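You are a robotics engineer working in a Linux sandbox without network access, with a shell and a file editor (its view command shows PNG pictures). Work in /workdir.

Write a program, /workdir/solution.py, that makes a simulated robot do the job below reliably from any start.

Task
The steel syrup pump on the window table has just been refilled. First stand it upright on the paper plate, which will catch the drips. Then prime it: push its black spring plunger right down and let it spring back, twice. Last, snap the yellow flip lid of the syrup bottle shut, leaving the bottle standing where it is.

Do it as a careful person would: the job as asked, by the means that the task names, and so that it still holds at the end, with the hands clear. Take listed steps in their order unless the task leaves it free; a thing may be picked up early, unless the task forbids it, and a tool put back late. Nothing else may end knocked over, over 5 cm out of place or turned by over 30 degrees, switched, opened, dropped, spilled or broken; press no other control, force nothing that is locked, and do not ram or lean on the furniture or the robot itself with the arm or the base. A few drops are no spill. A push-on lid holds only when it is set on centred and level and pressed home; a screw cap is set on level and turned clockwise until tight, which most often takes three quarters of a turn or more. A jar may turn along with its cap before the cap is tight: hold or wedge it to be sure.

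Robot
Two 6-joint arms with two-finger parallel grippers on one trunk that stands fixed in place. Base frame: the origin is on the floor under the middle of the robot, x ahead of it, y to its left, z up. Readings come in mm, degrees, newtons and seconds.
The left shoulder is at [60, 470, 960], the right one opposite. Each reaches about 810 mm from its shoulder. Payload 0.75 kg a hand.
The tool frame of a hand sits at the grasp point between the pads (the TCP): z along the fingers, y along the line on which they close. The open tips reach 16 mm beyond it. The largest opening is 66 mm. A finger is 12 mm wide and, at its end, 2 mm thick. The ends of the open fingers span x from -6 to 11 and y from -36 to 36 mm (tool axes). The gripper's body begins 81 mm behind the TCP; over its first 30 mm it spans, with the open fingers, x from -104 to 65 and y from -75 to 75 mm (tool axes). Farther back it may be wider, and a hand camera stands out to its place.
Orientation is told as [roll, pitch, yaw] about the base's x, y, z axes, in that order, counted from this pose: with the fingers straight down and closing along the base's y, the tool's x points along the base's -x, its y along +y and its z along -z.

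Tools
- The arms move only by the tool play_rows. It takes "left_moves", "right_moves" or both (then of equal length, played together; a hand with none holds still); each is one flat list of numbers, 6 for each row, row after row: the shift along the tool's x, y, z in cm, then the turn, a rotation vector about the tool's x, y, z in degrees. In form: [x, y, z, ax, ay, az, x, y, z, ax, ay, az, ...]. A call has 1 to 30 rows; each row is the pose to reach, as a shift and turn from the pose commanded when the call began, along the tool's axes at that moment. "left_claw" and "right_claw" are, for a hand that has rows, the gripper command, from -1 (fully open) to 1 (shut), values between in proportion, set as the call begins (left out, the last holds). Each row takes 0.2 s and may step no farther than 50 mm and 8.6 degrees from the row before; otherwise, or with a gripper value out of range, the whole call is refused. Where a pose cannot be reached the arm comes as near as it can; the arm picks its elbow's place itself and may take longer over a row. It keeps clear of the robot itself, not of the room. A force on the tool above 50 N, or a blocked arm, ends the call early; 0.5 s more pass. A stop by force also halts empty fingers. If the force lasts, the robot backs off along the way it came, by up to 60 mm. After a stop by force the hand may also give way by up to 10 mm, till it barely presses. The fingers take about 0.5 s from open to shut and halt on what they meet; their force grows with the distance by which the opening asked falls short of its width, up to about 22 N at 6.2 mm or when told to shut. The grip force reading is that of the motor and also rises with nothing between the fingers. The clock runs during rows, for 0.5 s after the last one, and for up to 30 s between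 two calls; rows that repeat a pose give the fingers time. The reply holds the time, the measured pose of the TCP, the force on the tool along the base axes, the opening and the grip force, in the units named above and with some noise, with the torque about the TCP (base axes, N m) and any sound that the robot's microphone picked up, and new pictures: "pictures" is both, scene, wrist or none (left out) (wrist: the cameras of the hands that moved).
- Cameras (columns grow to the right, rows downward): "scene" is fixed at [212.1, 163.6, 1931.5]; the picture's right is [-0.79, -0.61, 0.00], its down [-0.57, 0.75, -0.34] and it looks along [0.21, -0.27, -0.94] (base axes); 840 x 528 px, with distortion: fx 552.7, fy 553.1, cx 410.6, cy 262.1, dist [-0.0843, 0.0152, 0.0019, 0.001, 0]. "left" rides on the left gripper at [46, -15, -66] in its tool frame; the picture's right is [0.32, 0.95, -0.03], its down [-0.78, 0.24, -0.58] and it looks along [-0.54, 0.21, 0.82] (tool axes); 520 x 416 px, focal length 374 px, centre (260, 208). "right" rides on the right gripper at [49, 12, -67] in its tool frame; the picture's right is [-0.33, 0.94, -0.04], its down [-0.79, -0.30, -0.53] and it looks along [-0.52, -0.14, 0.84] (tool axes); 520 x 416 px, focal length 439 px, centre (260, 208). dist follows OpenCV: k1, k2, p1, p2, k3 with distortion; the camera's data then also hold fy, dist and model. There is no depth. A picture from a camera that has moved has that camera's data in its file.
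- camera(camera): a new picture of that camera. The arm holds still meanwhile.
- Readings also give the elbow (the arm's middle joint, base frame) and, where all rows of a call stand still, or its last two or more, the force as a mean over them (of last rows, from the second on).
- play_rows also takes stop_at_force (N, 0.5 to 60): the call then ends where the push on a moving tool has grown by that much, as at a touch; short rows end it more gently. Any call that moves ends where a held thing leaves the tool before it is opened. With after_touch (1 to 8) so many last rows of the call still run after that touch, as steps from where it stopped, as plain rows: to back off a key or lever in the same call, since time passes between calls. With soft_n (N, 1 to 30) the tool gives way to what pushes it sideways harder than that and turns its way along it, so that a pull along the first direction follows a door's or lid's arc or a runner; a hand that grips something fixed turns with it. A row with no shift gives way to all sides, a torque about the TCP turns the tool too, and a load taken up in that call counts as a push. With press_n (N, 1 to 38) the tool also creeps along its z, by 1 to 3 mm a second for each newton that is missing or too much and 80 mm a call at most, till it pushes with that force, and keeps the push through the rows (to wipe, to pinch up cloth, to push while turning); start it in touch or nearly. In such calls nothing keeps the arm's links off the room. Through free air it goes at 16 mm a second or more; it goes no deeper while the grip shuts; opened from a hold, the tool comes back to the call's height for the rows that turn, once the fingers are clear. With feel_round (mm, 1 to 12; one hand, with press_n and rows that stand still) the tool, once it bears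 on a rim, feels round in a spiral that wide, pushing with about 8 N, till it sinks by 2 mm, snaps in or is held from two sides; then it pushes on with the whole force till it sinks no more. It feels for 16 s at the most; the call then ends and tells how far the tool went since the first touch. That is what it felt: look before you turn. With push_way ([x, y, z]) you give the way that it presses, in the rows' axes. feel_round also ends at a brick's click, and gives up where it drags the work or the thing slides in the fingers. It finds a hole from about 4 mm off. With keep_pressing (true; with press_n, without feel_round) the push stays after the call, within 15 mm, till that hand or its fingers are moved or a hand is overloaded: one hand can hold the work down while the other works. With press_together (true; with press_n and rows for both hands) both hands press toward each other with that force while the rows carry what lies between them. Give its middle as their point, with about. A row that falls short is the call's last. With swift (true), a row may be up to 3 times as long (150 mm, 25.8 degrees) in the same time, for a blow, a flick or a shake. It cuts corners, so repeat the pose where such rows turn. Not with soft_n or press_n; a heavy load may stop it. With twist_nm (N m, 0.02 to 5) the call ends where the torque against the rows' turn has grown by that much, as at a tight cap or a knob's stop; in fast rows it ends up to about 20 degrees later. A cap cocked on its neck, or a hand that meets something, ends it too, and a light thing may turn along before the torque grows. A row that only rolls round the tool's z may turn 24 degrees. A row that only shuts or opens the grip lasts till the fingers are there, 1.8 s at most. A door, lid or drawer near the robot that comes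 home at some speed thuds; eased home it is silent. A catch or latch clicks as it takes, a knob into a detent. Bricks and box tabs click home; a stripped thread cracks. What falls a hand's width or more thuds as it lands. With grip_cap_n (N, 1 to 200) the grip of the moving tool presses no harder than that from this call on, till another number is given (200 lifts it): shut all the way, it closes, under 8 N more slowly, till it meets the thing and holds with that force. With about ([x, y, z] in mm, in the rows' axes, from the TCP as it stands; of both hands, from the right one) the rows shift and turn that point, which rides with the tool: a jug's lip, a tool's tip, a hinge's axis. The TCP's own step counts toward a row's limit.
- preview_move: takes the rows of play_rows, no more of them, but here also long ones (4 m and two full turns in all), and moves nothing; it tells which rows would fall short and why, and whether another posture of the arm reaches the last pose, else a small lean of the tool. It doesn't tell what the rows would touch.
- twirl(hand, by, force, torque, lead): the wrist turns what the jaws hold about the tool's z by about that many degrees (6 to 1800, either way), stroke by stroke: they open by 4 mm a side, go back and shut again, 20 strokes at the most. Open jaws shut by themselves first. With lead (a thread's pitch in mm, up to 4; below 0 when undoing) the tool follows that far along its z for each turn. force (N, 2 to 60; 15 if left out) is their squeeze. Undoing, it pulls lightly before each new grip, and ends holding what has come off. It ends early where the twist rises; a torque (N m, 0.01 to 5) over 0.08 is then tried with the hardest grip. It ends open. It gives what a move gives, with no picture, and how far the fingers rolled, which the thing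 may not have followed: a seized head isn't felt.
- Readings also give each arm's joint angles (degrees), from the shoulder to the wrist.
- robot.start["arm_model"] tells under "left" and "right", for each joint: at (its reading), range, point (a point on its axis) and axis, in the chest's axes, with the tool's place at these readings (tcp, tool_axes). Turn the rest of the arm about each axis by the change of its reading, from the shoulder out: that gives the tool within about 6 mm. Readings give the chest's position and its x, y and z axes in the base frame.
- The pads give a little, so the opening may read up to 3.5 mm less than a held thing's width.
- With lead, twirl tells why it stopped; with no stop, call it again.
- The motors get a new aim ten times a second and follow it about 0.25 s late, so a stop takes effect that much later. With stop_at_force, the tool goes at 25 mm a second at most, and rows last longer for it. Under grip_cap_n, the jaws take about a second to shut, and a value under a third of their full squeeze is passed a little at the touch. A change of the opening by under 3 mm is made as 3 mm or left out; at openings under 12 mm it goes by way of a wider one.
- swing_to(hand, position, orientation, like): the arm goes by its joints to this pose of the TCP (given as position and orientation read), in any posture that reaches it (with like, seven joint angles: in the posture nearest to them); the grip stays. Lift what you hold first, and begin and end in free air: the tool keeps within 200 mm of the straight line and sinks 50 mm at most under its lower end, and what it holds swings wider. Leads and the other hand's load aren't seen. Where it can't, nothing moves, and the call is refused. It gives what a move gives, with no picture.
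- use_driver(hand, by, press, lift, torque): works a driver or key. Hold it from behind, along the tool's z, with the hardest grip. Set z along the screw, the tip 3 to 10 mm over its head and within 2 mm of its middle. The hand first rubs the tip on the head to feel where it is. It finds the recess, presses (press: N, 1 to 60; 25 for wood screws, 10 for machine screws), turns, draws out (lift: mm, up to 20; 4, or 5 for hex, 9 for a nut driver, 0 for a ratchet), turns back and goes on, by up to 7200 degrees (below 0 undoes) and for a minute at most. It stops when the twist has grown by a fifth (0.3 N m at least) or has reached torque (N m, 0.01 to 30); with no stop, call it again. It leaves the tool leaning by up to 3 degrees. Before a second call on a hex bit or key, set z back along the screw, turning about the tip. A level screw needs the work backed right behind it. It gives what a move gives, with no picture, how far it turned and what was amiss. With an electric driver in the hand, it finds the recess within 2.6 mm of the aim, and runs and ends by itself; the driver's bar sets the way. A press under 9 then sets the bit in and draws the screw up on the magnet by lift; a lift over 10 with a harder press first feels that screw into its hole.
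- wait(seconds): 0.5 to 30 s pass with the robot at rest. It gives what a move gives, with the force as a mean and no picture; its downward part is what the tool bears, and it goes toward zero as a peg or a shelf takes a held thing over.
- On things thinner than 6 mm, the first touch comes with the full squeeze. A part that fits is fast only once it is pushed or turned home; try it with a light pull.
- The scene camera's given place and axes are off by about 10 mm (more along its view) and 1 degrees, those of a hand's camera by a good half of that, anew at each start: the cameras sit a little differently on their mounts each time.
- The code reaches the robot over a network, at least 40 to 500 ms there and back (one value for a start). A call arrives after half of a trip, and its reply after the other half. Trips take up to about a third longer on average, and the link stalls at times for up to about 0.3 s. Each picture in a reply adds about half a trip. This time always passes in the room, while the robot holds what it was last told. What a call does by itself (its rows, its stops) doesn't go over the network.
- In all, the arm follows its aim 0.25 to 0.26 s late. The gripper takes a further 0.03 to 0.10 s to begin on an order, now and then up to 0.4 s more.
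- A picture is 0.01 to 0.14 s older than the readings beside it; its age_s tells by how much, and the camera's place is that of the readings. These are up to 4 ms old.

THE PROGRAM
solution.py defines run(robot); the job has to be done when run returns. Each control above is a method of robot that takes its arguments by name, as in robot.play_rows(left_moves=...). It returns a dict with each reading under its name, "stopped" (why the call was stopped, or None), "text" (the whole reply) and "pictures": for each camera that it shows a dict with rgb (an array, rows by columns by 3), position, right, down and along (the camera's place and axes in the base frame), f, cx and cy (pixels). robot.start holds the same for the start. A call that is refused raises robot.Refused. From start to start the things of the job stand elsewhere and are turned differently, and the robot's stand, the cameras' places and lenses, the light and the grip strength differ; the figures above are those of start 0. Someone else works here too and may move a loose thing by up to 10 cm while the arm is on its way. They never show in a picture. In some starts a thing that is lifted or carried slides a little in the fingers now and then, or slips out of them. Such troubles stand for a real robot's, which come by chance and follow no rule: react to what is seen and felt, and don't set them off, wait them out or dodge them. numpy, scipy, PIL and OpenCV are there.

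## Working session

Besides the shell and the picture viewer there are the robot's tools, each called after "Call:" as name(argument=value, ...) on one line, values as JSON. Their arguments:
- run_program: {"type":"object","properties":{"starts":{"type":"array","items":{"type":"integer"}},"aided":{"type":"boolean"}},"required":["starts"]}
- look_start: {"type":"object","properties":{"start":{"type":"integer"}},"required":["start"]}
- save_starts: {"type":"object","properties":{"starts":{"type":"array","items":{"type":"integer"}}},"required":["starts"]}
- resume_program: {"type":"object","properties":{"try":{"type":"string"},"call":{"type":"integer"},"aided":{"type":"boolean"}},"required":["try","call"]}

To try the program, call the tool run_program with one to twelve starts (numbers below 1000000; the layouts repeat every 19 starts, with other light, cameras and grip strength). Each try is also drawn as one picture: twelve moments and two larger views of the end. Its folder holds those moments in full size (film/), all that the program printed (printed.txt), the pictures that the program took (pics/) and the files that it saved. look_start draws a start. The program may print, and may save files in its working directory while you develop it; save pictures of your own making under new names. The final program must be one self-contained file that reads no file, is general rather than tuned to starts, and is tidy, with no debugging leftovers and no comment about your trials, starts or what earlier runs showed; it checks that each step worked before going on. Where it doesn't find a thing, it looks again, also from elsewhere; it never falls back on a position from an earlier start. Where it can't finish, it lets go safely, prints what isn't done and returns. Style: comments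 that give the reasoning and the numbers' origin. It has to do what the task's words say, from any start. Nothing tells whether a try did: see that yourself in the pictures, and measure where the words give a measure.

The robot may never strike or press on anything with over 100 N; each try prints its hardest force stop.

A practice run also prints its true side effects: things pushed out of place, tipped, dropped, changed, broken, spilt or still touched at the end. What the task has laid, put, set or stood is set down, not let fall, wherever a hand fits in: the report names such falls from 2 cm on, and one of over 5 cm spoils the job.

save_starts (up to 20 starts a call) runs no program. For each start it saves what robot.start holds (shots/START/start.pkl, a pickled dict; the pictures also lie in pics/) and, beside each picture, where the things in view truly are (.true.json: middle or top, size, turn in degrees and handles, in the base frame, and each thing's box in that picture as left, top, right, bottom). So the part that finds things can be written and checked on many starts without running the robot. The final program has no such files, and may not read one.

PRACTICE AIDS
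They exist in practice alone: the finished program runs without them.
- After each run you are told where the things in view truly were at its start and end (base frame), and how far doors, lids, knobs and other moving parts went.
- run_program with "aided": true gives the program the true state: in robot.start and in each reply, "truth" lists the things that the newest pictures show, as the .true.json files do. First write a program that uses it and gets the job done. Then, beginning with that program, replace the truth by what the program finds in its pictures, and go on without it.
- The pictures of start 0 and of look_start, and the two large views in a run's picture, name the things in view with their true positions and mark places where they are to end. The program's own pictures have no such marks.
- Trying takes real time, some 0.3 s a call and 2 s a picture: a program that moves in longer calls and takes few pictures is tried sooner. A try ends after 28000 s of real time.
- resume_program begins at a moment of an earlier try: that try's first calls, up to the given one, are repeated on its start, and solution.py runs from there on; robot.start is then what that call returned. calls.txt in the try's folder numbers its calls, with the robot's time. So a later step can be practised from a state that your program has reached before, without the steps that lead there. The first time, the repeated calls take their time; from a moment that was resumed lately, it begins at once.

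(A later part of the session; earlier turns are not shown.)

```bash
cd /workdir && sed -n 160,230p src/e_arm.py && cat src/f_table.py
```

```text
        # Taking up the slack is spread over some rows; the last row lets the arm come to rest.
        self.play(sweep(self.aim, aims[0], 10) + aims[1:] + aims[-1:])

    def move(self, position, axes, step=12.0, load=None):
        """In a straight line, by about step millimetres a row."""
        path = [self.joints(pose) for pose in between((self.position, self.axes), (position, axes), step)]
        self.follow(path, load)

    def settle(self, position, axes, within=2.0, step=12.0):
        """Move, and make up for what friction has kept back."""
        for _ in range(4):
            self.move(position, axes, step)
            if np.linalg.norm(position - self.position) < within:
                return
        if np.linalg.norm(position - self.position) > within + 6:
            raise Trouble(f"something holds the {self.side} hand back")

    def grip(self, claw, force=200):
        with contextlib.suppress(Stopped):              # the opening tells how it went
            self.play([self.aim] * 4, **{self.side + "_claw": claw}, grip_cap_n=force)

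    def snapshot(self):
        """The hand camera's picture, with the camera's stated place in tool axes."""
        picture = self.robot.camera(camera=self.side)["pictures"][self.side]
        view = View(picture)
        return View(picture, (view.position - self.position) @ self.axes, self.axes.T @ view.axes)

    def look(self):
        """A view from the hand's camera, placed where it truly sits, less the fingers."""
        picture = self.robot.camera(camera=self.side)["pictures"][self.side]
        view = View(picture, self.position + self.axes @ self.mount[0], self.axes @ self.mount[1])
        for side in (-1, 1):
            finger = finger_corners(self.opening - 2, side, (-1, 60))
            view.free[view.covered_by(self.position + finger @ self.axes.T)] = 0
        keep("hand", view, self)
        return view

    def calibrate(self):
        """Find the camera's mount.  Part closed, both fingers are sure to be in view."""
        for opening in (48.0, 58.0, 40.0):
            self.grip(1 - 2 * opening / WIDEST)
            view = self.snapshot()
            position, axes, quality = fit_mount(view, self.opening)
            dbg("mount", self.side, position, quality)
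            self.mount = (position, axes) if quality > 0.7 else (view.position, view.axes)
            if quality > 0.7:
                break
        self.grip(OPEN)

    def straighten(self, spin, point):
        """Take the hand to be turned by spin from how it seemed; corrects a point seen from it."""
        skew = turn_vector(self.skew @ turn(spin @ self.axes))
        self.skew = turn(skew / max(1, np.linalg.norm(skew) / 10))      # it is mostly under 6 degrees
        local = (point - self.position) @ self.axes
        self.axes = self.pose(self.q)[1]
        dbg("skew", self.side, spin, skew)
        return self.position + self.axes @ local

    def reconcile(self, before, there, here):
        """A thing seemed there with the tool at before, and here now: the hand must be askew."""
        step = self.position - before
        # A short step tells little, as the two measurements differ by a millimetre or two anyway.
        return self.straighten(np.degrees(np.cross(step, here - there)) / (step @ step + 30 ** 2), here)

    def viewpoint(self, target, axes, distance):
        """Where the tool shows target from that distance, between the open fingers."""
        camera = self.mount[0]
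        sight = unit(np.array([2.0, 0.0, TIP_Z]) - camera)
        return target - axes @ (camera + distance * sight)


# ---------------------------------------------------------------- what stands where

# Room to keep from a thing: one that the hand's own camera has just measured, and any other.
TIGHT, WIDE = 2.0, 20.0
# Someone may shift a thing by 10 cm; half as much again allows for our own errors.
STRAY = 150.0


def post_gap(points, top, radius):
    """Distance from an upright cylinder that stands on the table."""
    out, above = level_distance(points, top) - radius, points[..., 2] - top[2]
    return np.where((out > 0) & (above > 0), np.hypot(out, above), np.maximum(out, above))


def rod_gap(points, start, end, radius):
    span = end - start
    along = np.clip((points - start) @ span / (span @ span), 0, 1)
    return np.linalg.norm(points - start - along[..., None] * span, axis=-1) - radius


def outlet(pump):
    return pump.top + SPOUT_LENGTH * heading(pump.spout) - SPOUT_DEPTH * UP


def pump_gap(balls, pump):
    centres, radii = balls
    gaps = [post_gap(centres, pump.top, NECK_FOOT[0]),
            post_gap(centres, pump.top - 62 * UP, PUMP_RADIUS),
            rod_gap(centres, pump.top - SPOUT_DEPTH * UP, outlet(pump), 5),
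            rod_gap(centres, outlet(pump), outlet(pump) - 15 * UP, 8)]
    return (np.min(gaps, axis=0) - radii).min()


def round_hinge(bottle, angle, radius):
    """A point in the lid's plane of swing; angle 0 lies over the cap, 90 above the hinge."""
    return bottle.cap + bottle.size * about_z(bottle.hinge) @ (HINGE + about_y(angle) @ [-radius, 0, 0])


def lid_gap(balls, bottle):
    centres, radii = balls
    local = (centres - bottle.cap) @ about_z(bottle.hinge) / bottle.size
    local = HINGE + (local - HINGE) @ about_y(bottle.angle)
    local[..., 2] = np.abs(local[..., 2] - LID_THICKNESS / 2)
    return (bottle.size * post_gap(local, LID_THICKNESS / 2 * UP, CAP_RADIUS) - radii).min()


def bottle_gap(balls, bottle):
    centres, radii = balls
    body_gap = (post_gap(centres, bottle.cap, BOTTLE_RADIUS * bottle.size) - radii).min()
    return min(body_gap, lid_gap(balls, bottle))


class Table:
    """The things as they were last seen, and the arms' ways between them."""

    def __init__(self, robot, arms):
        self.robot, self.arms = robot, arms
        self.plate = self.pump = self.bottle = None
        self.strokes, self.lid_shut = 0, False
        self.offset = np.zeros(3)       # the scene camera's error, once a hand has measured it

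    @property
    def height(self):
        return self.plate[2] - PLATE_HEIGHT

    @property
    def layout(self):
        return self.plate, self.pump, self.bottle

    def still_as(self, layout):
        """Whether nothing has been moved since, beyond what two pictures differ by anyway.

        If so, the earlier places are kept, as no arm was in the way when they were seen.
        """
        plate, pump, bottle = layout
        same = (level_distance(self.plate, plate) < 8 and level_distance(self.bottle.cap, bottle.cap) < 15
                and level_distance(self.pump.top, pump.top) < 10
                and abs(wrapped(self.pump.spout - pump.spout)) < 15)
        if same:
            self.plate, self.pump, self.bottle = layout
        return same

    def scene(self):
        picture = self.robot.camera(camera="scene")["pictures"]["scene"]
        view = View(picture, np.add(picture["position"], self.offset))
        keep("scene", view)
        return view

    def update(self, view, names=("plate", "pump", "bottle")):
        """Look for things in a view; returns the names of those that it does not show."""
        missing = []
        for name in names:
            if name == "plate":
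                found = (find_plate(view, view.middle(USUAL_TABLE + PLATE_HEIGHT), 700, 15)
                         if self.plate is None else find_plate(view, self.plate, STRAY, 0.5))
            elif self.plate is None:                  # the plate tells the table's height
                found = None
            elif name == "pump":
                near, reach = (self.plate, 420) if self.pump is None else (self.pump.top, 2 * STRAY)
                found = find_pump(view, at_height(near, self.height + PUMP_HEIGHT), reach, 3)
                if found and level_distance(found.top, self.plate) < PLATE_RADIUS:
                    sight = view.position - found.top         # higher up, and so nearer the camera
                    found = found._replace(top=found.top + sight * PLATE_FLOOR / sight[2])
            else:
                near, reach = (self.plate, 420) if self.bottle is None else (self.bottle.cap, STRAY)
                found = find_bottle(view, at_height(near, self.height), reach, 3, self.bottle)
            if found is None:
                missing.append(name)
            else:
                setattr(self, name, found)
        return missing

    def park(self, but=None):
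        for arm in self.arms:
            if arm is but:
                continue
            try:
                self.travel(arm, PARKED)
            except Stopped:                           # a finger has snagged: draw it out first
                arm.move(arm.position - 40 * arm.axes[:, 2], arm.axes, 6, load=0)
                self.travel(arm, PARKED)
            if arm.opening < WIDEST - 3:
                arm.grip(OPEN)

    def survey(self):
        """Find things with the arms out of the way, and failing that from the hands."""
        self.park()
        missing = self.update(self.scene())
        for arm in self.arms:
            for waist in (-35, -70, 35, 70):
                if missing:
                    self.travel(arm, np.r_[waist, PARKED[1:]])
                    missing = self.update(arm.look(), self.update(self.scene(), missing))
            self.travel(arm, PARKED)
        if missing:
            raise Trouble("cannot see the " + " or the ".join(missing))

    def align(self, shift):
        """Move the scene camera, and all that it has seen, by its measured error."""
        self.offset = self.offset + shift
        self.plate = self.plate + shift
        self.pump = self.pump._replace(top=self.pump.top + shift)
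        self.bottle = self.bottle._replace(cap=self.bottle.cap + shift)

    def room(self, balls, pump_margin=WIDE, bottle_margin=WIDE, pump=None):
        """The least room to spare between the balls and the things, beyond the margins."""
        centres, radii = balls
        gaps = [(centres[..., 2] - radii).min() - WIDE
                - (USUAL_TABLE + PLATE_HEIGHT if self.plate is None else self.plate[2])]
        if self.pump is None or self.bottle is None:        # they might stand anywhere
            return gaps[0] - PUMP_HEIGHT
        return min(*gaps, pump_gap(balls, pump or self.pump) - pump_margin,
                   bottle_gap(balls, self.bottle) - bottle_margin)

    def travel(self, arm, goal):
        """Go to a posture by the joints, with the shoulder raised as far as the things ask."""
        if np.abs(goal - arm.q).max() < 3:
            return
        ways = []
        for lift in (0, 8, 16, 25, 35):
            up = lift * np.eye(6)[1]
            corners = [arm.q, arm.q - up, goal - up, goal]
            path = [q for pair in itertools.pairwise(corners) for q in sweep(*pair, 25)]
            balls, radii = arm.balls(path, WIDEST)
            rooms = np.array([self.room((centres, radii)) for centres in balls])
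            # Both ends may be tight, so it is the whole way's lack of room that counts.
            ways.append((np.sum(np.maximum(50 - rooms, 0) ** 2) + 20 * lift, lift, path))
        dbg("travel", arm.side, goal, [(round(w[0]), w[1]) for w in ways])
        arm.follow(min(ways)[2], load=0)
```

```bash
cd /workdir && cat src/g_job.py src/h_press.py src/i_run.py
```

```text
# ---------------------------------------------------------------- the pump onto the plate

# Only the neck fits between the fingers.  It tapers upward, so they end up at its top,
# where the knob rests on them and the pump hangs about plumb.
GRIP_DEPTH, HANG_DEPTH = 38.0, 31.0       # of the tool below the knob's top: at first, and then
PUMP_WEIGHT = 10.0                        # from the joints' sag with the full pump
CARRY_HEIGHT = PLATE_HEIGHT + 18.0        # of the pump's foot: over the rim even if it hangs askew
# The spout reaches almost to the rim, so the pump stands this far back from the middle.
SET_BACK = 23.0
# The pump is as much as the arm bears: wrist and elbow lift it, but the shoulder can only
# hold or lower it.  So the fingers start dipped, and lift by coming up to about level.
# Tipped higher they would meet the pump's shoulder, and steeper they would shed the knob.
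GRIP_DIPS, CARRY_DIPS = (12, 18), (-2, 5, 12)
FAR, NEAR = 260.0, 160.0                  # the camera's distances for finding and for measuring

# A plan's merit is its room to spare in mm, less points for swinging or dipping the hand
# and for an elbow (third joint) or a wrist (fifth) that comes near to straight.
Carry = namedtuple("Carry", "merit path pump")


def best_of(ways):
    """The plan of the highest merit among (merit, plan) pairs, or None."""
    return max(ways, key=lambda way: way[0])[1] if ways else None


def grip_point(pump, axes):
    """The pads' middle, 3 mm above the tool's axis, goes just past the neck's axis."""
    return pump.top - GRIP_DEPTH * UP + axes @ [-3, 0, 3]


def backed_out(position, axes, distance=70):
    """From a grip on the neck, straight back till the fingertips are clear of knob and spout."""
    return position - distance * heading(azimuth_of(axes[:, 2]))


def trail(axes):
    """How far the hanging pump's foot trails toward the hand: by 3 degrees and most of the dip."""
    return 11 + 2.5 * min(dip_of(axes[:, 2]), 8)


def plan_carry(table, arm, start, spout, target):
    """The best level way from the posture start to over target, or None."""
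    position, axes = arm.pose(start)
    first = azimuth_of(axes[:, 2])
    side = np.sign(wrapped(first - arm.bearing(position)))
    ways = []
    # Where the plate is nearer than the pump, the hand swings aside instead of drawing in.
    for swing, dip in itertools.product(range(12, 100, 5), CARRY_DIPS):
        last = first + wrapped(arm.bearing(target) + side * swing - first)
        place = target - SET_BACK * heading(spout + last - first)
        pump = Pump(at_height(place, table.height + PUMP_HEIGHT), spout + last - first, 0)
        axes = hand_axes(last, dip)
        down = grip_point(pump, axes)
        end = arm.joints((at_height(down + trail(axes) * heading(last), position[2]), axes))
        leaving = [arm.joints((point, axes)) for point in (down, backed_out(down, axes))]
        if end[1] < start[1] - 0.3 or not allowed([end] + leaving):
            continue
        count = int(level_distance(position, place) / 35 + abs(last - first) / 20) + 1
        turns = ramp(0, last - first, count)
        path = [arm.tipped(q, first + turned, position[2]) for q, turned in zip(ramp(start, end, count), turns)]
        if not allowed(path) or min(dip_of(arm.pose(q)[1][:, 2]) for q in path) < CARRY_DIPS[0] - 4:
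            continue
        carried = np.array([arm.pose(q)[0] + [-60 * UP, -120 * UP, 90 * heading(spout + turned) + 10 * UP]
                            for q, turned in zip(path, turns)]), [PUMP_RADIUS, PUMP_RADIUS, 20]
        room = min(bottle_gap(balls, table.bottle) for balls in
                   (carried, arm.balls(path, 30), arm.balls(leaving, WIDEST))) - WIDE
        if room > -WIDE / 2:
            merit = (min(room, 25) - abs(last - first) / 10 - swing / 10 - dip / 2
                     - max(45 - end[2], 0) - max(25 - end[4], 0) / 2)
            ways.append(Carry(merit, path, pump))
    return max(ways, key=lambda way: way.merit, default=None)


def plan_grip(table, pump, target):
    """The arm and the hand's axes with which the pump is best taken to target, or None."""
    ways = []
    for arm, side, swing, dip in itertools.product(table.arms, (-1, 1), (15, 23, 33, 45, 60), GRIP_DIPS):
        azimuth = arm.bearing(pump.top) + side * swing
        axes = hand_axes(azimuth, dip)
        point = grip_point(pump, axes)
        points = [arm.viewpoint(point, axes, FAR), backed_out(point, axes), point]
        path = [arm.joints((p, axes)) for p in points]
        # The spout must not come down on a finger when the pump settles in the grip.
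        spout_room = abs(wrapped(pump.spout - azimuth + 180)) - 55
        room = min(table.room(arm.balls(path, WIDEST), TIGHT, WIDE / 2, pump), spout_room / 4)
        if allowed(path) and room > 0:
            lifted = arm.tipped(path[-1], azimuth, pump.top[2] - HANG_DEPTH + CARRY_HEIGHT)
            carry = plan_carry(table, arm, lifted, pump.spout, target)
            if carry:
                merit = (carry.merit + 3 * min(room, 6) - abs(swing - 23) / 10 - dip / 4
                         - max(45 - path[-1][2], 0))
                ways.append((merit, (arm, axes)))
    dbg("grip plan", len(ways), ways and best_of(ways)[0].side and [best_of(ways)[0].side])
    return best_of(ways)


def measure_pump(view, last, reach):
    pump = find_pump(view, last.top, reach, reach / 5, last.spout)
    if pump is None:
        raise Trouble("the pump is not where it was seen")
    return pump


def approach_pump(table, arm, axes, depth):
    """Bring the hand close to a spot depth below the knob's top, measuring on the way."""
    planned = table.layout
    outlook = arm.joints((arm.viewpoint(table.pump.top - depth * UP, axes, FAR), axes))
    table.travel(arm, outlook)
    # The hand's camera alone could not tell the scene camera's error from someone's doing.
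    view = arm.look()
    if "pump" in table.update(table.scene()) or not table.still_as(planned):
        table.survey()                                  # the arm may only have been in the way
        if not table.still_as(planned):
            raise Trouble("things have been moved")
        table.travel(arm, outlook)
        view = arm.look()
    far, before = measure_pump(view, table.pump, 70), arm.position
    # The pump stands upright; if it seems to lean, that is the hand's error.
    far = far._replace(top=arm.straighten(-far.lean, far.top))
    arm.move(arm.viewpoint(far.top - depth * UP, axes, NEAR), axes)
    near = measure_pump(arm.look(), far, 25)
    table.align(arm.reconcile(before, far.top, near.top) - table.pump.top)


def holds_pump(arm):
    """The stem is the thinnest part, at 9 mm, and the pads give by up to 3.5 mm."""
    return 5 < arm.opening < 2 * NECK_FOOT[0]


def under_knob(arm):
    """Whether the fingers are on the neck's top, and not on the knob or lower down."""
    return holds_pump(arm) and arm.opening < 2 * NECK_TOP[0] + 2


def standing_height(table, arm):
    """The tool's height at which the held pump touches the table."""
    # Held by its knob, it hangs 7 mm lower and so askew that its foot dips by as much again.
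    return table.pump.top[2] - HANG_DEPTH + (0 if under_knob(arm) else 14)


def tip_to(arm, q, height, load=None):
    """Take up q's first three joints and bearing; the wrist sets the tool's height."""
    goal = arm.tipped(np.r_[q[0], max(q[1], arm.q[1]), q[2:]], azimuth_of(arm.pose(q)[1][:, 2]), height)
    arm.follow(ramp(arm.q, goal, int(np.linalg.norm(arm.pose(goal)[0] - arm.position) / 7) + 2), load)


def take_neck(arm):
    """Slide the lightly shut fingers up the neck till they are under the knob, then squeeze.

    Lifted from lower down, the pump would drop along the taper and wedge askew.
    """
    last = WIDEST
    for _ in range(4):
        arm.grip(SHUT, 3)
        show(arm, "light")
        # Any farther, and the knob would wedge the light grip open again.
        if not 2 * NECK_TOP[0] + 1 < arm.opening <= last:
            break
        last = arm.opening
        with contextlib.suppress(Stopped):          # the robot takes the sliding for a loss
            tip_to(arm, arm.q, arm.position[2] + 5)
    arm.grip(SHUT)
    show(arm, "shut")
    if not under_knob(arm):
        raise Trouble("the fingers have missed the pump's neck")


def bear(table, arm, q, load=None):
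    """Go to a posture with the pump; the wrist makes up for any sag or slide."""
    for _ in range(4):
        try:
            tip_to(arm, q, standing_height(table, arm) + CARRY_HEIGHT, load)
            load = None
        except Stopped:                     # the fingers may yet catch it, but the arm sags anew
            arm.grip(SHUT)
            load = PUMP_WEIGHT
        show(arm, "bear")
        if not holds_pump(arm):
            raise Trouble("the pump has slipped from the fingers")
        if load is None and arm.position[2] > standing_height(table, arm) + CARRY_HEIGHT - 5:
            return
    raise Trouble("the pump is too heavy to keep above the plate's rim")


def set_down(table, arm):
    """Lower the pump till it stands, let go and draw the hand back."""
    # A pump that has slipped out may still hang on a finger by its spout.
    if holds_pump(arm) or arm.load() > PUMP_WEIGHT / 2:
        drop = max(arm.position[2] - standing_height(table, arm) - PLATE_FLOOR, 0)
        # The tool is level with the shoulder, so that joint alone takes it straight down.
        goal = arm.q + np.degrees(drop / level_distance(arm.position, arm.shoulder)) * np.eye(6)[1]
        with contextlib.suppress(Stopped):          # a stopped arm sinks under the load by itself
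            arm.follow(ramp(arm.q, goal, 10))
            show(arm, "lowered")
            for load in (PUMP_WEIGHT / 2, 0):
                arm.follow([goal + 0.3 * np.eye(6)[1]], load)
            show(arm, "unloaded")
            if drop and under_knob(arm):    # it stands on an edge of its foot, and would rock
                arm.move(backed_out(arm.position - 3 * UP, arm.axes, trail(arm.axes)), arm.axes, 4, load=0)
                show(arm, "righted")
    arm.grip(OPEN)
    show(arm, "opened")
    # A little downhill, as the spout may lie just above a finger.
    arm.move(backed_out(arm.position - 10 * UP, arm.axes), arm.axes, 6, load=0)
    show(arm, "backed")


def carry_over(table, arm, offset):
    """Take the lifted pump to the plate, looking before and after whether that is still there."""
    waist, arrived = arm.q[0], False
    for _ in range(4):
        planned = table.layout
        table.update(table.scene(), ["plate", "bottle"])
        if table.still_as(planned) and arrived:
            return
        carry = plan_carry(table, arm, arm.q, table.pump.spout, table.plate + offset)
        if carry is None:
            break
        for q in carry.path:
            bear(table, arm, q)
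        table.pump, arrived = carry.pump, True
        dbg("carried", carry.pump.top - table.plate, grip_point(carry.pump, arm.axes) - arm.position, azimuth_of(arm.axes[:, 2]), arm.q)
        dbg("hanging", arm.look() and 0)
    # It must not come down on the rim.  The waist can always swing it back the way it came.
    for back in ramp(arm.q[0], waist, 10):
        if level_distance(arm.position, table.plate) < PLATE_RADIUS + PUMP_RADIUS + 15:
            bear(table, arm, np.r_[back, arm.q[1:]])
    raise Trouble("the plate is out of this grip's reach")


def place_pump(table):
    # Where neither arm spans the whole way, one stands the pump beside the plate for the other.
    beside = (PLATE_RADIUS + PUMP_RADIUS + SET_BACK + 15) * heading(azimuth_of(table.pump.top - table.plate))
    for offset in (0, beside):
        if plan := plan_grip(table, table.pump, table.plate + offset):
            break
    else:
        raise Trouble("no arm can take the pump to the plate")
    arm, axes = plan
    approach_pump(table, arm, axes, GRIP_DEPTH)
    point = grip_point(table.pump, axes)
    # Down first and then in: a finger that brushed down past the spout would work the pump.
    arm.move(backed_out(point, axes), axes)
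    arm.settle(backed_out(point, axes, 37), axes, 3)
    show(arm, "entry")
    try:
        arm.settle(point, axes, step=6)
        show(arm, "at")
        take_neck(arm)
        bear(table, arm, arm.q, PUMP_WEIGHT)
        if not under_knob(arm):
            raise Trouble("the pump has slid in the fingers")
        carry_over(table, arm, offset)
    finally:
        set_down(table, arm)


def stands_on_plate(table, slack=0):
    """On the plate's flat middle, with the outlet inside the rim."""
    dbg("on plate", level_distance(table.pump.top, table.plate), level_distance(outlet(table.pump), table.plate))
    return (level_distance(table.pump.top, table.plate) < 35 + slack
            and level_distance(outlet(table.pump), table.plate) < PLATE_RADIUS - 30 + slack)


# ---------------------------------------------------------------- priming

# With shut fingers dipped by over 20 degrees, this is their lowest point (tool axes).
FINGERTIP = np.array([-4.0, 0.0, TIP_Z - 1])


def press(arm, deepest, enough):
    """Push straight down, a little harder each time, till enough(heights, forces) says so.

    The soft joints would let the tip wander and tip the thing over, so it is steered back
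    over its spot when it strays.  Returns the fingertip's least height, and lets go.
    """
    start, axes = arm.position, arm.axes
    heights, forces = [], []
    with contextlib.suppress(Stopped):              # the robot's own limit is 50 N
        for _ in range(22):
            heights.append((arm.position + arm.axes @ FINGERTIP)[2])
            forces.append(arm.force[2])
            show(arm, "press", heights[-1] - deepest, (arm.position - start)[:2])
            if enough(heights, forces) or heights[-1] < deepest:
                break
            spot = start if level_distance(arm.position, start) > 1.2 else arm.position
            arm.follow([arm.joints((at_height(spot, arm.position[2] - 2), axes))], push=2)
    for _ in range(2):
        with contextlib.suppress(Stopped):          # the limit may also be met in turning back
            arm.move(start, axes, 6, load=0)
    show(arm, "released")
    return min(heights)


def plan_plunger(table):
    """The arm and the hand's axes for the plunger: the nearer the shoulder, the stiffer."""
    top, ways = table.pump.top, []
    for arm, side, swing, dip in itertools.product(table.arms, (-1, 1), (18, 30, 45, 60), (24, 30, 38, 48)):
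        axes = hand_axes(arm.bearing(top) + side * swing, dip)
        touch = top - axes @ FINGERTIP
        path = [arm.joints((p, axes)) for p in (arm.viewpoint(top, axes, FAR), touch + 25 * UP, touch + 8 * UP)]
        room = table.room(arm.balls(path, 0), -WIDE, WIDE)
        if allowed(path) and room > 0:
            merit = (min(room, 20) + dip / 2 - swing / 6 - max(55 - min(q[2] for q in path), 0)
                     - level_distance(top, arm.shoulder) / 4)
            ways.append((merit, (arm, axes)))
    if not ways:
        raise Trouble("no arm reaches the plunger")
    dbg("plunger plan", best_of(ways)[0].side, level_distance(top, best_of(ways)[0].shoulder))
    return best_of(ways)


def stroke_plunger(table, arm, axes):
    """Press the plunger and let go; tells whether it went right down."""
    top = table.pump.top
    bottom = top[2] - STROKE

    def bottomed(heights, forces):
        """The spring yields over a millimetre a step; at the bottom only the force grows.

        Friction may swallow one step, so it takes two, unless the robot's limit is near.
        """
        arrived = next(k for k, height in enumerate(heights) if height < heights[-1] + 0.7)
        idle_steps = len(heights) - 1 - arrived
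        return (heights[-1] < bottom + 4 and forces[-1] > forces[arrived] + 4
                and idle_steps >= (1 if forces[-1] > 40 else 2))

    arm.grip(SHUT)
    arm.settle(top + 25 * UP - axes @ FINGERTIP, axes, 6)
    arm.settle(top + 10 * UP - axes @ FINGERTIP, axes, 3)
    lowest = press(arm, bottom - 10, bottomed)
    dbg("stroke", lowest - bottom)
    # Deeper than the plunger goes, the fingertip must have slid off the knob.
    return bottom - 10 < lowest < bottom + 5


def prime_pump(table):
    arm, axes = plan_plunger(table)
    approach_pump(table, arm, axes, 15)
    while table.strokes < 2:
        if not stroke_plunger(table, arm, axes):
            raise Trouble("the plunger has not gone right down")
        table.strokes += 1
        arm.move(arm.viewpoint(table.pump.top - 15 * UP, axes, NEAR), axes)
        arm.grip(OPEN)
        view, before = arm.look(), table.pump
        table.pump = measure_pump(view, before, 15)
        dbg("sprung", knob_height(view, table.pump) - before.top[2])
        if knob_height(view, table.pump) < before.top[2] - STROKE / 2:
            raise Trouble("the plunger has not sprung back")


# ---------------------------------------------------------------- the lid

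# The middle of the shut fingers' end (tool axes) is led round the hinge at this radius.
PADDLE, SWEEP_RADIUS = np.array([3.0, 0.0, 14.0]), 33.0


def sweep_points(bottle, axes):
    """The tool's way: in from the side under the open lid, then round the hinge till over the cap."""
    under = round_hinge(bottle, bottle.angle + 65, 50)
    beside = under - 30 * heading(azimuth_of(axes[:, 2]))
    angles = np.linspace(bottle.angle + 50, 50, int(bottle.angle / 28) + 2)
    arc = [round_hinge(bottle, angle, SWEEP_RADIUS) for angle in angles]
    return [point - axes @ PADDLE for point in [at_height(beside, bottle.cap[2] + 50), beside, under] + arc]


def plan_lid(table):
    """The arm and the hand's axes for the lid: the fingers lie about along its hinge."""
    bottle, ways = table.bottle, []
    for arm, side, swing, dip in itertools.product(table.arms, (-1, 1), range(60, 121, 10), (22, 30, 40, 50)):
        axes = hand_axes(bottle.hinge + side * swing, dip)
        points = [arm.viewpoint(bottle.cap, axes, FAR)] + sweep_points(bottle, axes)
        path = np.array([arm.joints((point, axes)) for point in points])
        if not allowed(path) or np.ptp(path[:, 3]) > 90:
            continue
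        room = table.room(arm.balls(path, 0), WIDE, -np.inf)
        if room > -WIDE / 2:
            entry = lid_gap(arm.balls(path[2:4], 0), bottle)
            merit = (min(room, 4 * room, 20) + 3 * min(entry, 10) - abs(swing - 95) / 10 - abs(dip - 30) / 10
                     - max(55 - path[:, 2].min(), 0) - max(25 - path[:, 4].min(), 0)
                     - level_distance(bottle.cap, arm.shoulder) / 20)
            ways.append((merit, (arm, axes)))
    if not ways:
        raise Trouble("no arm reaches the lid")
    dbg("lid plan", best_of(ways)[0].side, wrapped(azimuth_of(best_of(ways)[1][:, 2]) - bottle.hinge))
    return best_of(ways)


def approach_bottle(table):
    """Bring a hand over the bottle.  From afar the hinge's side is unsure, so the plan may change."""
    for _ in range(3):
        planned = table.bottle
        arm, axes = plan_lid(table)
        table.park(but=arm)
        table.travel(arm, arm.joints((arm.viewpoint(planned.cap, axes, FAR), axes)))
        seen = track_bottle(arm.look(), planned, STRAY, 10)
        if seen is None or seen.angle < HALF_OPEN < planned.angle:       # a mere circle was matched
            break
        table.bottle = seen
        if level_distance(seen.cap, planned.cap) < 25 and abs(wrapped(seen.hinge - planned.hinge)) < 14:
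            return arm, axes
    raise Trouble("the bottle is not where it was seen")


def measure_bottle(table, arm, axes):
    last = table.bottle
    arm.move(arm.viewpoint(last.cap + 10 * (UP + heading(last.hinge)), axes, NEAR), axes)
    if arm.opening < WIDEST - 3:
        arm.grip(OPEN)
    bottle = track_bottle(arm.look(), last, 30, 3)
    if bottle is None:
        raise Trouble("the bottle is not where it was seen")
    table.bottle = bottle
    show(arm, "Lseen", bottle.cap)


def fold_lid(table, arm, axes):
    """Swing the open lid over till it about rests on the cap.

    Pressed from higher up, it would cling to the fingertip and tip the bottle backward.
    """
    arm.grip(SHUT)
    for point in sweep_points(table.bottle, axes):
        arm.settle(point, axes, 3, 6)
        show(arm, "Lsweep", arm.position - point)
    arm.move(round_hinge(table.bottle, 30, SWEEP_RADIUS) - axes @ PADDLE, axes, 4)
    show(arm, "Lfolded")
    table.bottle = table.bottle._replace(angle=5)
    arm.move(arm.position + 35 * UP, axes, load=0)


def press_lid(table, arm, axes, lever):
    """Press the lid, by lever off its middle toward the catch, till that clicks."""
    spot = round_hinge(table.bottle, 0, CAP_RADIUS + lever) + LID_THICKNESS * UP
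    arm.grip(SHUT)
    arm.settle(spot + 35 * UP - axes @ FINGERTIP, axes, 6)
    arm.settle(spot + 15 * UP - axes @ FINGERTIP, axes)
    # A fingertip that slides off has to stop short of the bottle's shoulder, 24 mm down.
    press(arm, spot[2] - 20, lambda *_: "click" in arm.heard)


def shut_lid(table):
    arm, axes = approach_bottle(table)
    far, before = table.bottle, arm.position
    measure_bottle(table, arm, axes)
    table.bottle = table.bottle._replace(cap=arm.reconcile(before, far.cap, table.bottle.cap))
    arm.heard = ""
    # Near the middle the bottle stands firmest; a stiff catch wants more leverage.
    for lever in (8, 10, 13, 15):
        if table.bottle.angle > 40:
            fold_lid(table, arm, axes)
        else:
            press_lid(table, arm, axes, lever)
        table.lid_shut = "click" in arm.heard
        measure_bottle(table, arm, axes)
        table.lid_shut &= table.bottle.angle < 20
        if table.lid_shut:
            return
    raise Trouble("the lid has not clicked shut")


# ---------------------------------------------------------------- the job

STEPS = {place_pump: "stand the pump on the plate", prime_pump: "prime the pump twice",
         shut_lid: "snap the bottle's lid shut"}
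TRIES = 4


def steps_left(table):
    done = [table.pump is not None and stands_on_plate(table, 8 if table.strokes else 0),
            table.strokes >= 2, table.lid_shut]
    return [step for step, is_done in zip(STEPS, done) if not is_done]


def run(robot):
    """Look at the table, do the first step that is still to do, and look again."""
    table = Table(robot, [Arm(robot, "left"), Arm(robot, "right")])
    tries = dict.fromkeys(STEPS, 0)
    try:
        for arm in table.arms:
            arm.calibrate()
        table.survey()
        while (steps := steps_left(table)) and tries[steps[0]] < TRIES:
            tries[steps[0]] += 1
            try:
                steps[0](table)
            except (Trouble, robot.Refused) as trouble:
                print(f"Trying to {STEPS[steps[0]]}: {trouble}.")
                dbg("TROUBLE", str(trouble))
            table.survey()
    except (Trouble, robot.Refused) as trouble:
        print(f"Giving up: {trouble}.")
    for step in steps_left(table):
        print(f"Not done: {STEPS[step]}.")
```

```bash
cd /workdir && cat dev/v12.py dev/v11.py dev/lib.py dev/dbg.py dev/sum.py dev/final.py dev/mk.sh; ls runs | tail -40
```

```text
# find_bottle on all logged scene views, against the truth
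exec(open('/workdir/dev/lib.py').read())
import time
np.set_printoptions(precision=0,legacy='1.25'); E=[]; t0=time.time(); n=0
for d in sorted(sum((glob.glob(f'/workdir/runs/{a}*') for a in sys.argv[1:]),[])):
    L=pickle.load(open(d+'/log.pkl','rb')); last=None; B=[k['truth']['cane syrup bottle'] for n_,k,_ in L if n_=='note' and k['truth']['cane syrup bottle']][0]; parked={}
    for n_,k,o in L:
        if n_=='play_rows': parked=all(o[s+'_position'][0]<330 and o[s+'_position'][2]>1100 for s in('left','right'))
        if n_!='note' or k['tag']!='scene': continue
        l=k['truth']['cane syrup bottle flip lid']; v=noteview(k); foot=np.r_[B['centre'][:2],B['foot_top_z'][0]]; DBG.clear(); n+=1
        hinge=azimuth_of(l['axis'])-90; r=find_bottle(v,foot+[20,-20,0],420 if last is None else STRAY,3,last and last._replace(angle=l['now'])); last=last or r
        qs=[round(x[2],2) for x in DBG]
        if r is None:
            if parked: print(d[-11:],k['t'],'none',qs)
            continue
        e=np.r_[level_distance(r.cap,foot),wrapped(r.hinge-hinge),r.angle-l['now']]
        if parked: E.append(np.r_[e,100*max(qs),100*sorted([0]+qs)[-2]])
        if e[0]>45 or abs(e[1])>14 or abs(e[2])>25: print(d[-11:],k['t'],'parked' if parked else '',e,qs,l['now'])
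print(n,len(E),np.min(E,0),np.max(E,0),(time.time()-t0)/n)
exec(open('/workdir/dev/lib.py').read())
R=[];ims=[]
for s in range(0,76):
    st=pickle.load(open(f'shots/{s}/start.pkl','rb')); T={}
    for f in glob.glob(f'shots/{s}/pics/*scene*.true.json'): T.update({t['name']:t for t in json.load(open(f))['things']})
    b=T.get('cane syrup bottle')
    if not b: continue
    v=View(st['pictures']['scene']); t=Table(None,[])
    if t.update(v,['plate','bottle']): continue
    R.append((s,t.bottle.size,b['size'][2]/162,DBG[-1][2],t.height-b['foot_top_z'][0]))
    if abs(R[-1][1]/R[-1][2]-1)>.032:
        x=DBG[-1][1]; print(np.array(R[-1]),s%19,x[3:6],T['cane syrup bottle flip lid']['now']); P,_,seen=bottle_outline(x,v); ims.append(draw(v,[P[seen]],t.bottle.cap,60,240))
R=np.array(R); R=R[R[:,3]>0.8]; e=R[:,1]/R[:,2]
print(len(R),'ratio',e.mean(),e.std()); save('pics/v11.png',tile(ims,4))
import glob,pickle,os,json,sys
for _f in sorted(glob.glob('/workdir/src/*.py')): exec(compile(open(_f).read(),_f,'exec'))
np.set_printoptions(precision=2,suppress=True,linewidth=200)
class Fake:
    def __init__(s,start): s.start=start
def save(f,im): cv2.imwrite(f,np.ascontiguousarray(im[...,::-1]))
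def tile(ims,cols):
    ims=list(ims)+[ims[0]*0]*(-len(ims)%cols)
    return np.vstack([np.hstack(ims[i:i+cols]) for i in range(0,len(ims),cols)])
def jac(a,q):
    p,R=a.links(q)[2]; J=[]
    for d in np.eye(6)*1e-3:
        p2,R2=a.links(q+d)[2]; J.append(np.r_[(p2-p)/1000,np.radians(turn_vector(R2@R.T))]/np.radians(1e-3))
    return np.array(J).T
DBG=[]
def dbg(*a): DBG.append(a)
def wrap(a): return (a+180)%360-180
def draw(v,outs,c=None,half=None,size=300):
    im=v.picture['rgb']
    if c is None: o=np.zeros(2); k=size/im.shape[1]; im=cv2.resize(im,None,fx=k,fy=k,interpolation=cv2.INTER_AREA if k<1 else cv2.INTER_CUBIC)
    else:
        h=int(half/v.pixel_size(c)); o=v.project(c).astype(int)-h; k=size/2/h
        im=cv2.resize(np.pad(im,((900,900),(900,900),(0,0)))[o[1]+900:o[1]+900+2*h,o[0]+900:o[0]+900+2*h],(size,size),interpolation=cv2.INTER_CUBIC)
    im=np.ascontiguousarray(im)
    for P in outs:
        for p in (v.project(P)-o+.5)*k-.5: cv2.circle(im,tuple(np.round(np.clip(p,-9999,9999)).astype(int).tolist()),1,(255,0,0),-1)
    return im
def noteview(k):
    v=View(k['picture'],k['position'],k['axes'])
    if k.get('tool') is not None:
        for side in(-1,1): v.free[v.covered_by(k['tool'][0]+finger_corners(k['opening']-2,side,(-1,60))@k['tool'][1].T)]=0
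    return v


import pickle as _pickle
np.set_printoptions(precision=1,suppress=True,linewidth=250,legacy='1.25')
_LOG=[]; _OUT=[]; _T={}
def _r(x):
    if isinstance(x,(float,np.floating)): return round(float(x),2)
    if isinstance(x,(tuple,list)): return [_r(y) for y in x]
    if isinstance(x,np.ndarray): return np.round(x,1 if np.abs(x).max()>2 else 2).tolist()
    return x
def dbg(*a): _OUT.append(' '.join(str(_r(x)).replace(',','') for x in (_T.get('t',0),)+a))
def truth(n): return _T.get(n)
_N=('maple syrup pump','maple syrup pump head','paper plate','cane syrup bottle','cane syrup bottle flip lid')
def note(tag,**k): _LOG.append(('note',dict(k,tag=tag),{}))
def keep(tag,v,arm=None,**k):
    note(tag,picture=v.picture,position=v.position,axes=v.axes,tool=None if arm is None else (arm.position,arm.axes),opening=None if arm is None else arm.opening,side=None if arm is None else arm.side,
         truth={n:truth(n) for n in _N},t=_T.get('t',0),**k)
def show(a,tag,*more):
    p,h,pl,b,l=[truth(n) for n in _N]; s=()
    if tag[0]=='L' or (tag in('press','released') and b and level_distance(a.position,np.array(b['centre']))<80):
        if b and l: s=(l['now'],b['centre'][:2],b['foot_top_z'][1],b['tilt'],b['yaw'])
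    elif p and h: s=(h['now'],np.array(h['handles'][0])-a.position,p['foot_top_z'][0]-pl['foot_top_z'][0],p['tilt'])
    dbg(tag,*more,'p',a.position,'e',(a.q-a.aim)[1:5],'F',a.force.round().astype(int),a.opening,'|',*s)
class _Log:
    def __init__(s,robot):
        s.r=robot; s.start=robot.start; s.Refused=robot.Refused; _LOG.clear(); _OUT.clear(); _T.clear(); s.add('start',{},robot.start)
    def add(s,n,k,o):
        _LOG.append((n,k,o)); _T['t']=o.get('time_s',_T.get('t'))
        for t in o.get('truth') or []:
            old=_T.get(t['name'])
            if old and t['name'] in(_N[2],_N[3]) and np.linalg.norm(np.subtract(old['centre'],t['centre']))>8: dbg('   MOVED',t['name'],old['centre'],t['centre'],old['yaw'],t['yaw'])
            _T[t['name']]=t
        extra={a:b for a,b in o.items() if a in('stopped','heard') and b}
        if extra: dbg('   !!',str(extra)[:130])
    def __getattr__(s,n):
        f=getattr(s.r,n)
        def g(**k):
            o=f(**k); s.add(n,k,o); return o
        return g
_run=run
def run(robot):
    try: _run(_Log(robot))
    finally: _pickle.dump(_LOG,open('log.pkl','wb')); open('dbg.txt','w').write('\n'.join(_OUT)+'\n')
import sys,re,glob,pickle,numpy as np
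num=lambda s:[float(x) for x in re.findall(r'-?\d+\.?\d*',s)]
for d in sorted(sum((glob.glob(f'/workdir/runs/{a}*') for a in sys.argv[1:]),[]),key=lambda d:num(d)):
    L=open(d+'/dbg.txt').read().splitlines(); g=lambda t:[l for l in L if l.split(' ',1)[1].startswith(t)]
    F=lambda l:np.array(num(re.search(r'F \[([^]]*)\]',l)[1])); E=lambda l:num(re.search(r' e \[([^]]*)\]',l)[1]); T=lambda l:num(l.split('|')[1]) or [np.nan]*6
    o=[d.split('/')[-1]]
    B=g('bear')
    if B: o+=['carry',''.join(l.split("'")[1][0] if "'" in l else '-' for l in g('grip plan')),'h%.0f-%.0f tilt%.0f F%.0f e%.1f'%(min(T(l)[-2] for l in B),max(T(l)[-2] for l in B),max(T(l)[-1] for l in B),max(np.linalg.norm(F(l)) for l in B),max(E(l)[0] for l in B))]
    log=pickle.load(open(d+'/log.pkl','rb')); tr={}
    for n,k,r in log:
        for t in r.get('truth') or []: tr[t['name']]=t
    o+=['rel%.0f>%.0f'%(T(a)[-1],T(b)[-1]) for a,b in zip(g('unloaded'),g('righted'))]
    C=g('carried')
    if C and tr:
        c=num(C[-1])[1:]; e=np.subtract(tr['maple syrup pump']['centre'],tr['paper plate']['centre'])[:2]; a=np.radians(c[6]); R=np.array([[np.cos(a),np.sin(a)],[-np.sin(a),np.cos(a)]])
        y=np.radians(tr['maple syrup pump']['yaw']-90)
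        o+=['err',(R@(e-c[:2])).round().astype(int),'arm',(-R@c[3:5]).round().astype(int),'out%.0f'%np.linalg.norm(e+100*np.array([np.cos(y),np.sin(y)]))]
    if g('on plate'): o+=['seen%.0f/%.0f'%tuple(num(g('on plate')[-1])[1:])]
    o+=['|']+['%s%.0f'%(l.split()[3][0],num(l)[-1]) for l in g('plunger plan')]; cur=[]; lid=False
    for l in L:
        w=l.split()[1]
        if w=='lid': lid=True; o+=['|',l.split()[3][0]+'%.0f'%num(l)[1]]
        if w=='press': cur.append(l)
        if w=='stroke':
            full=[F(x)[2] for x in cur if T(x)[0]>=12.7]
            o+=['%.1f@%s/%.0f e%.1f d%.1f'%(max(T(x)[0] for x in cur),'%.0f'%full[0] if full else '-',max(np.linalg.norm(F(x)) for x in cur),-min(E(x)[0] for x in cur),num(l)[1])]; cur=[]
        if w=='released' and lid: o+=['F%.0f tilt%.0f d%.0f'%(F(cur[-1])[2],max(T(x)[-2] for x in cur),num(cur[-1])[1]-15)]; cur=[]
        if w=='sprung': o+=['s%.0f'%num(l)[1]]
        if w=='Lfolded': o+=['fold%.0f/%.0f F%.0f'%(T(l)[0],T(l)[-2],F(l)[2])]
        if w=='track': o+=['(%.0f %.2f)'%(num(l)[6],num(l)[10])]
    o+=['q%.2f'%min(num(l)[6] for l in g('pump'))] if g('pump') else []
    print(*o)
    for l in L:
        if re.search('MOVED|TROUBLE|stopped|thud',l) and not('left the tool' in l and ' light ' in (L+[''])[L.index(l)+1]): print('     ',l[:150])
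import glob,re,ast
s=''.join(open(f).read() for f in sorted(glob.glob('/workdir/src/*.py')))
s=''.join(l for l in s.splitlines(True) if not re.match(r'\s*(dbg|show|keep)\(',l)).rstrip()+'\n'
t=ast.parse(s); open('/workdir/solution.py','w').write(s)
names=re.findall(r'[A-Za-z_]\w*',s)
for n in ast.walk(t):
    for x in ([n.name] if isinstance(n,(ast.FunctionDef,ast.ClassDef)) else [n.id] if isinstance(n,ast.Name) and isinstance(n.ctx,ast.Store) else []):
        if names.count(x)<2: print('unused',x)
print(len(s.splitlines()),'lines; longest',max(map(len,s.splitlines())),[i+1 for i,l in enumerate(s.splitlines()) if len(l)>115], re.findall(r'dbg|show\(|keep\(|truth',s))
cd /workdir; cat src/*.py dev/dbg.py > solution.py
027_start1017
027_start12345
027_start2003
027_start3011
027_start4567
027_start5123
027_start54322
027_start6001
027_start7777
027_start8124
027_start99980
027_start9999
028_start36
028_start37
028_start38
028_start39
028_start40
028_start41
028_start42
028_start43
029_start38
029_start40
029_start41
029_start42
029_start44
029_start46
030_start200
030_start201
030_start202
030_start203
030_start204
030_start205
030_start206
030_start207
030_start208
030_start209
030_start210
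030_start211
031_start207
031_start208
```

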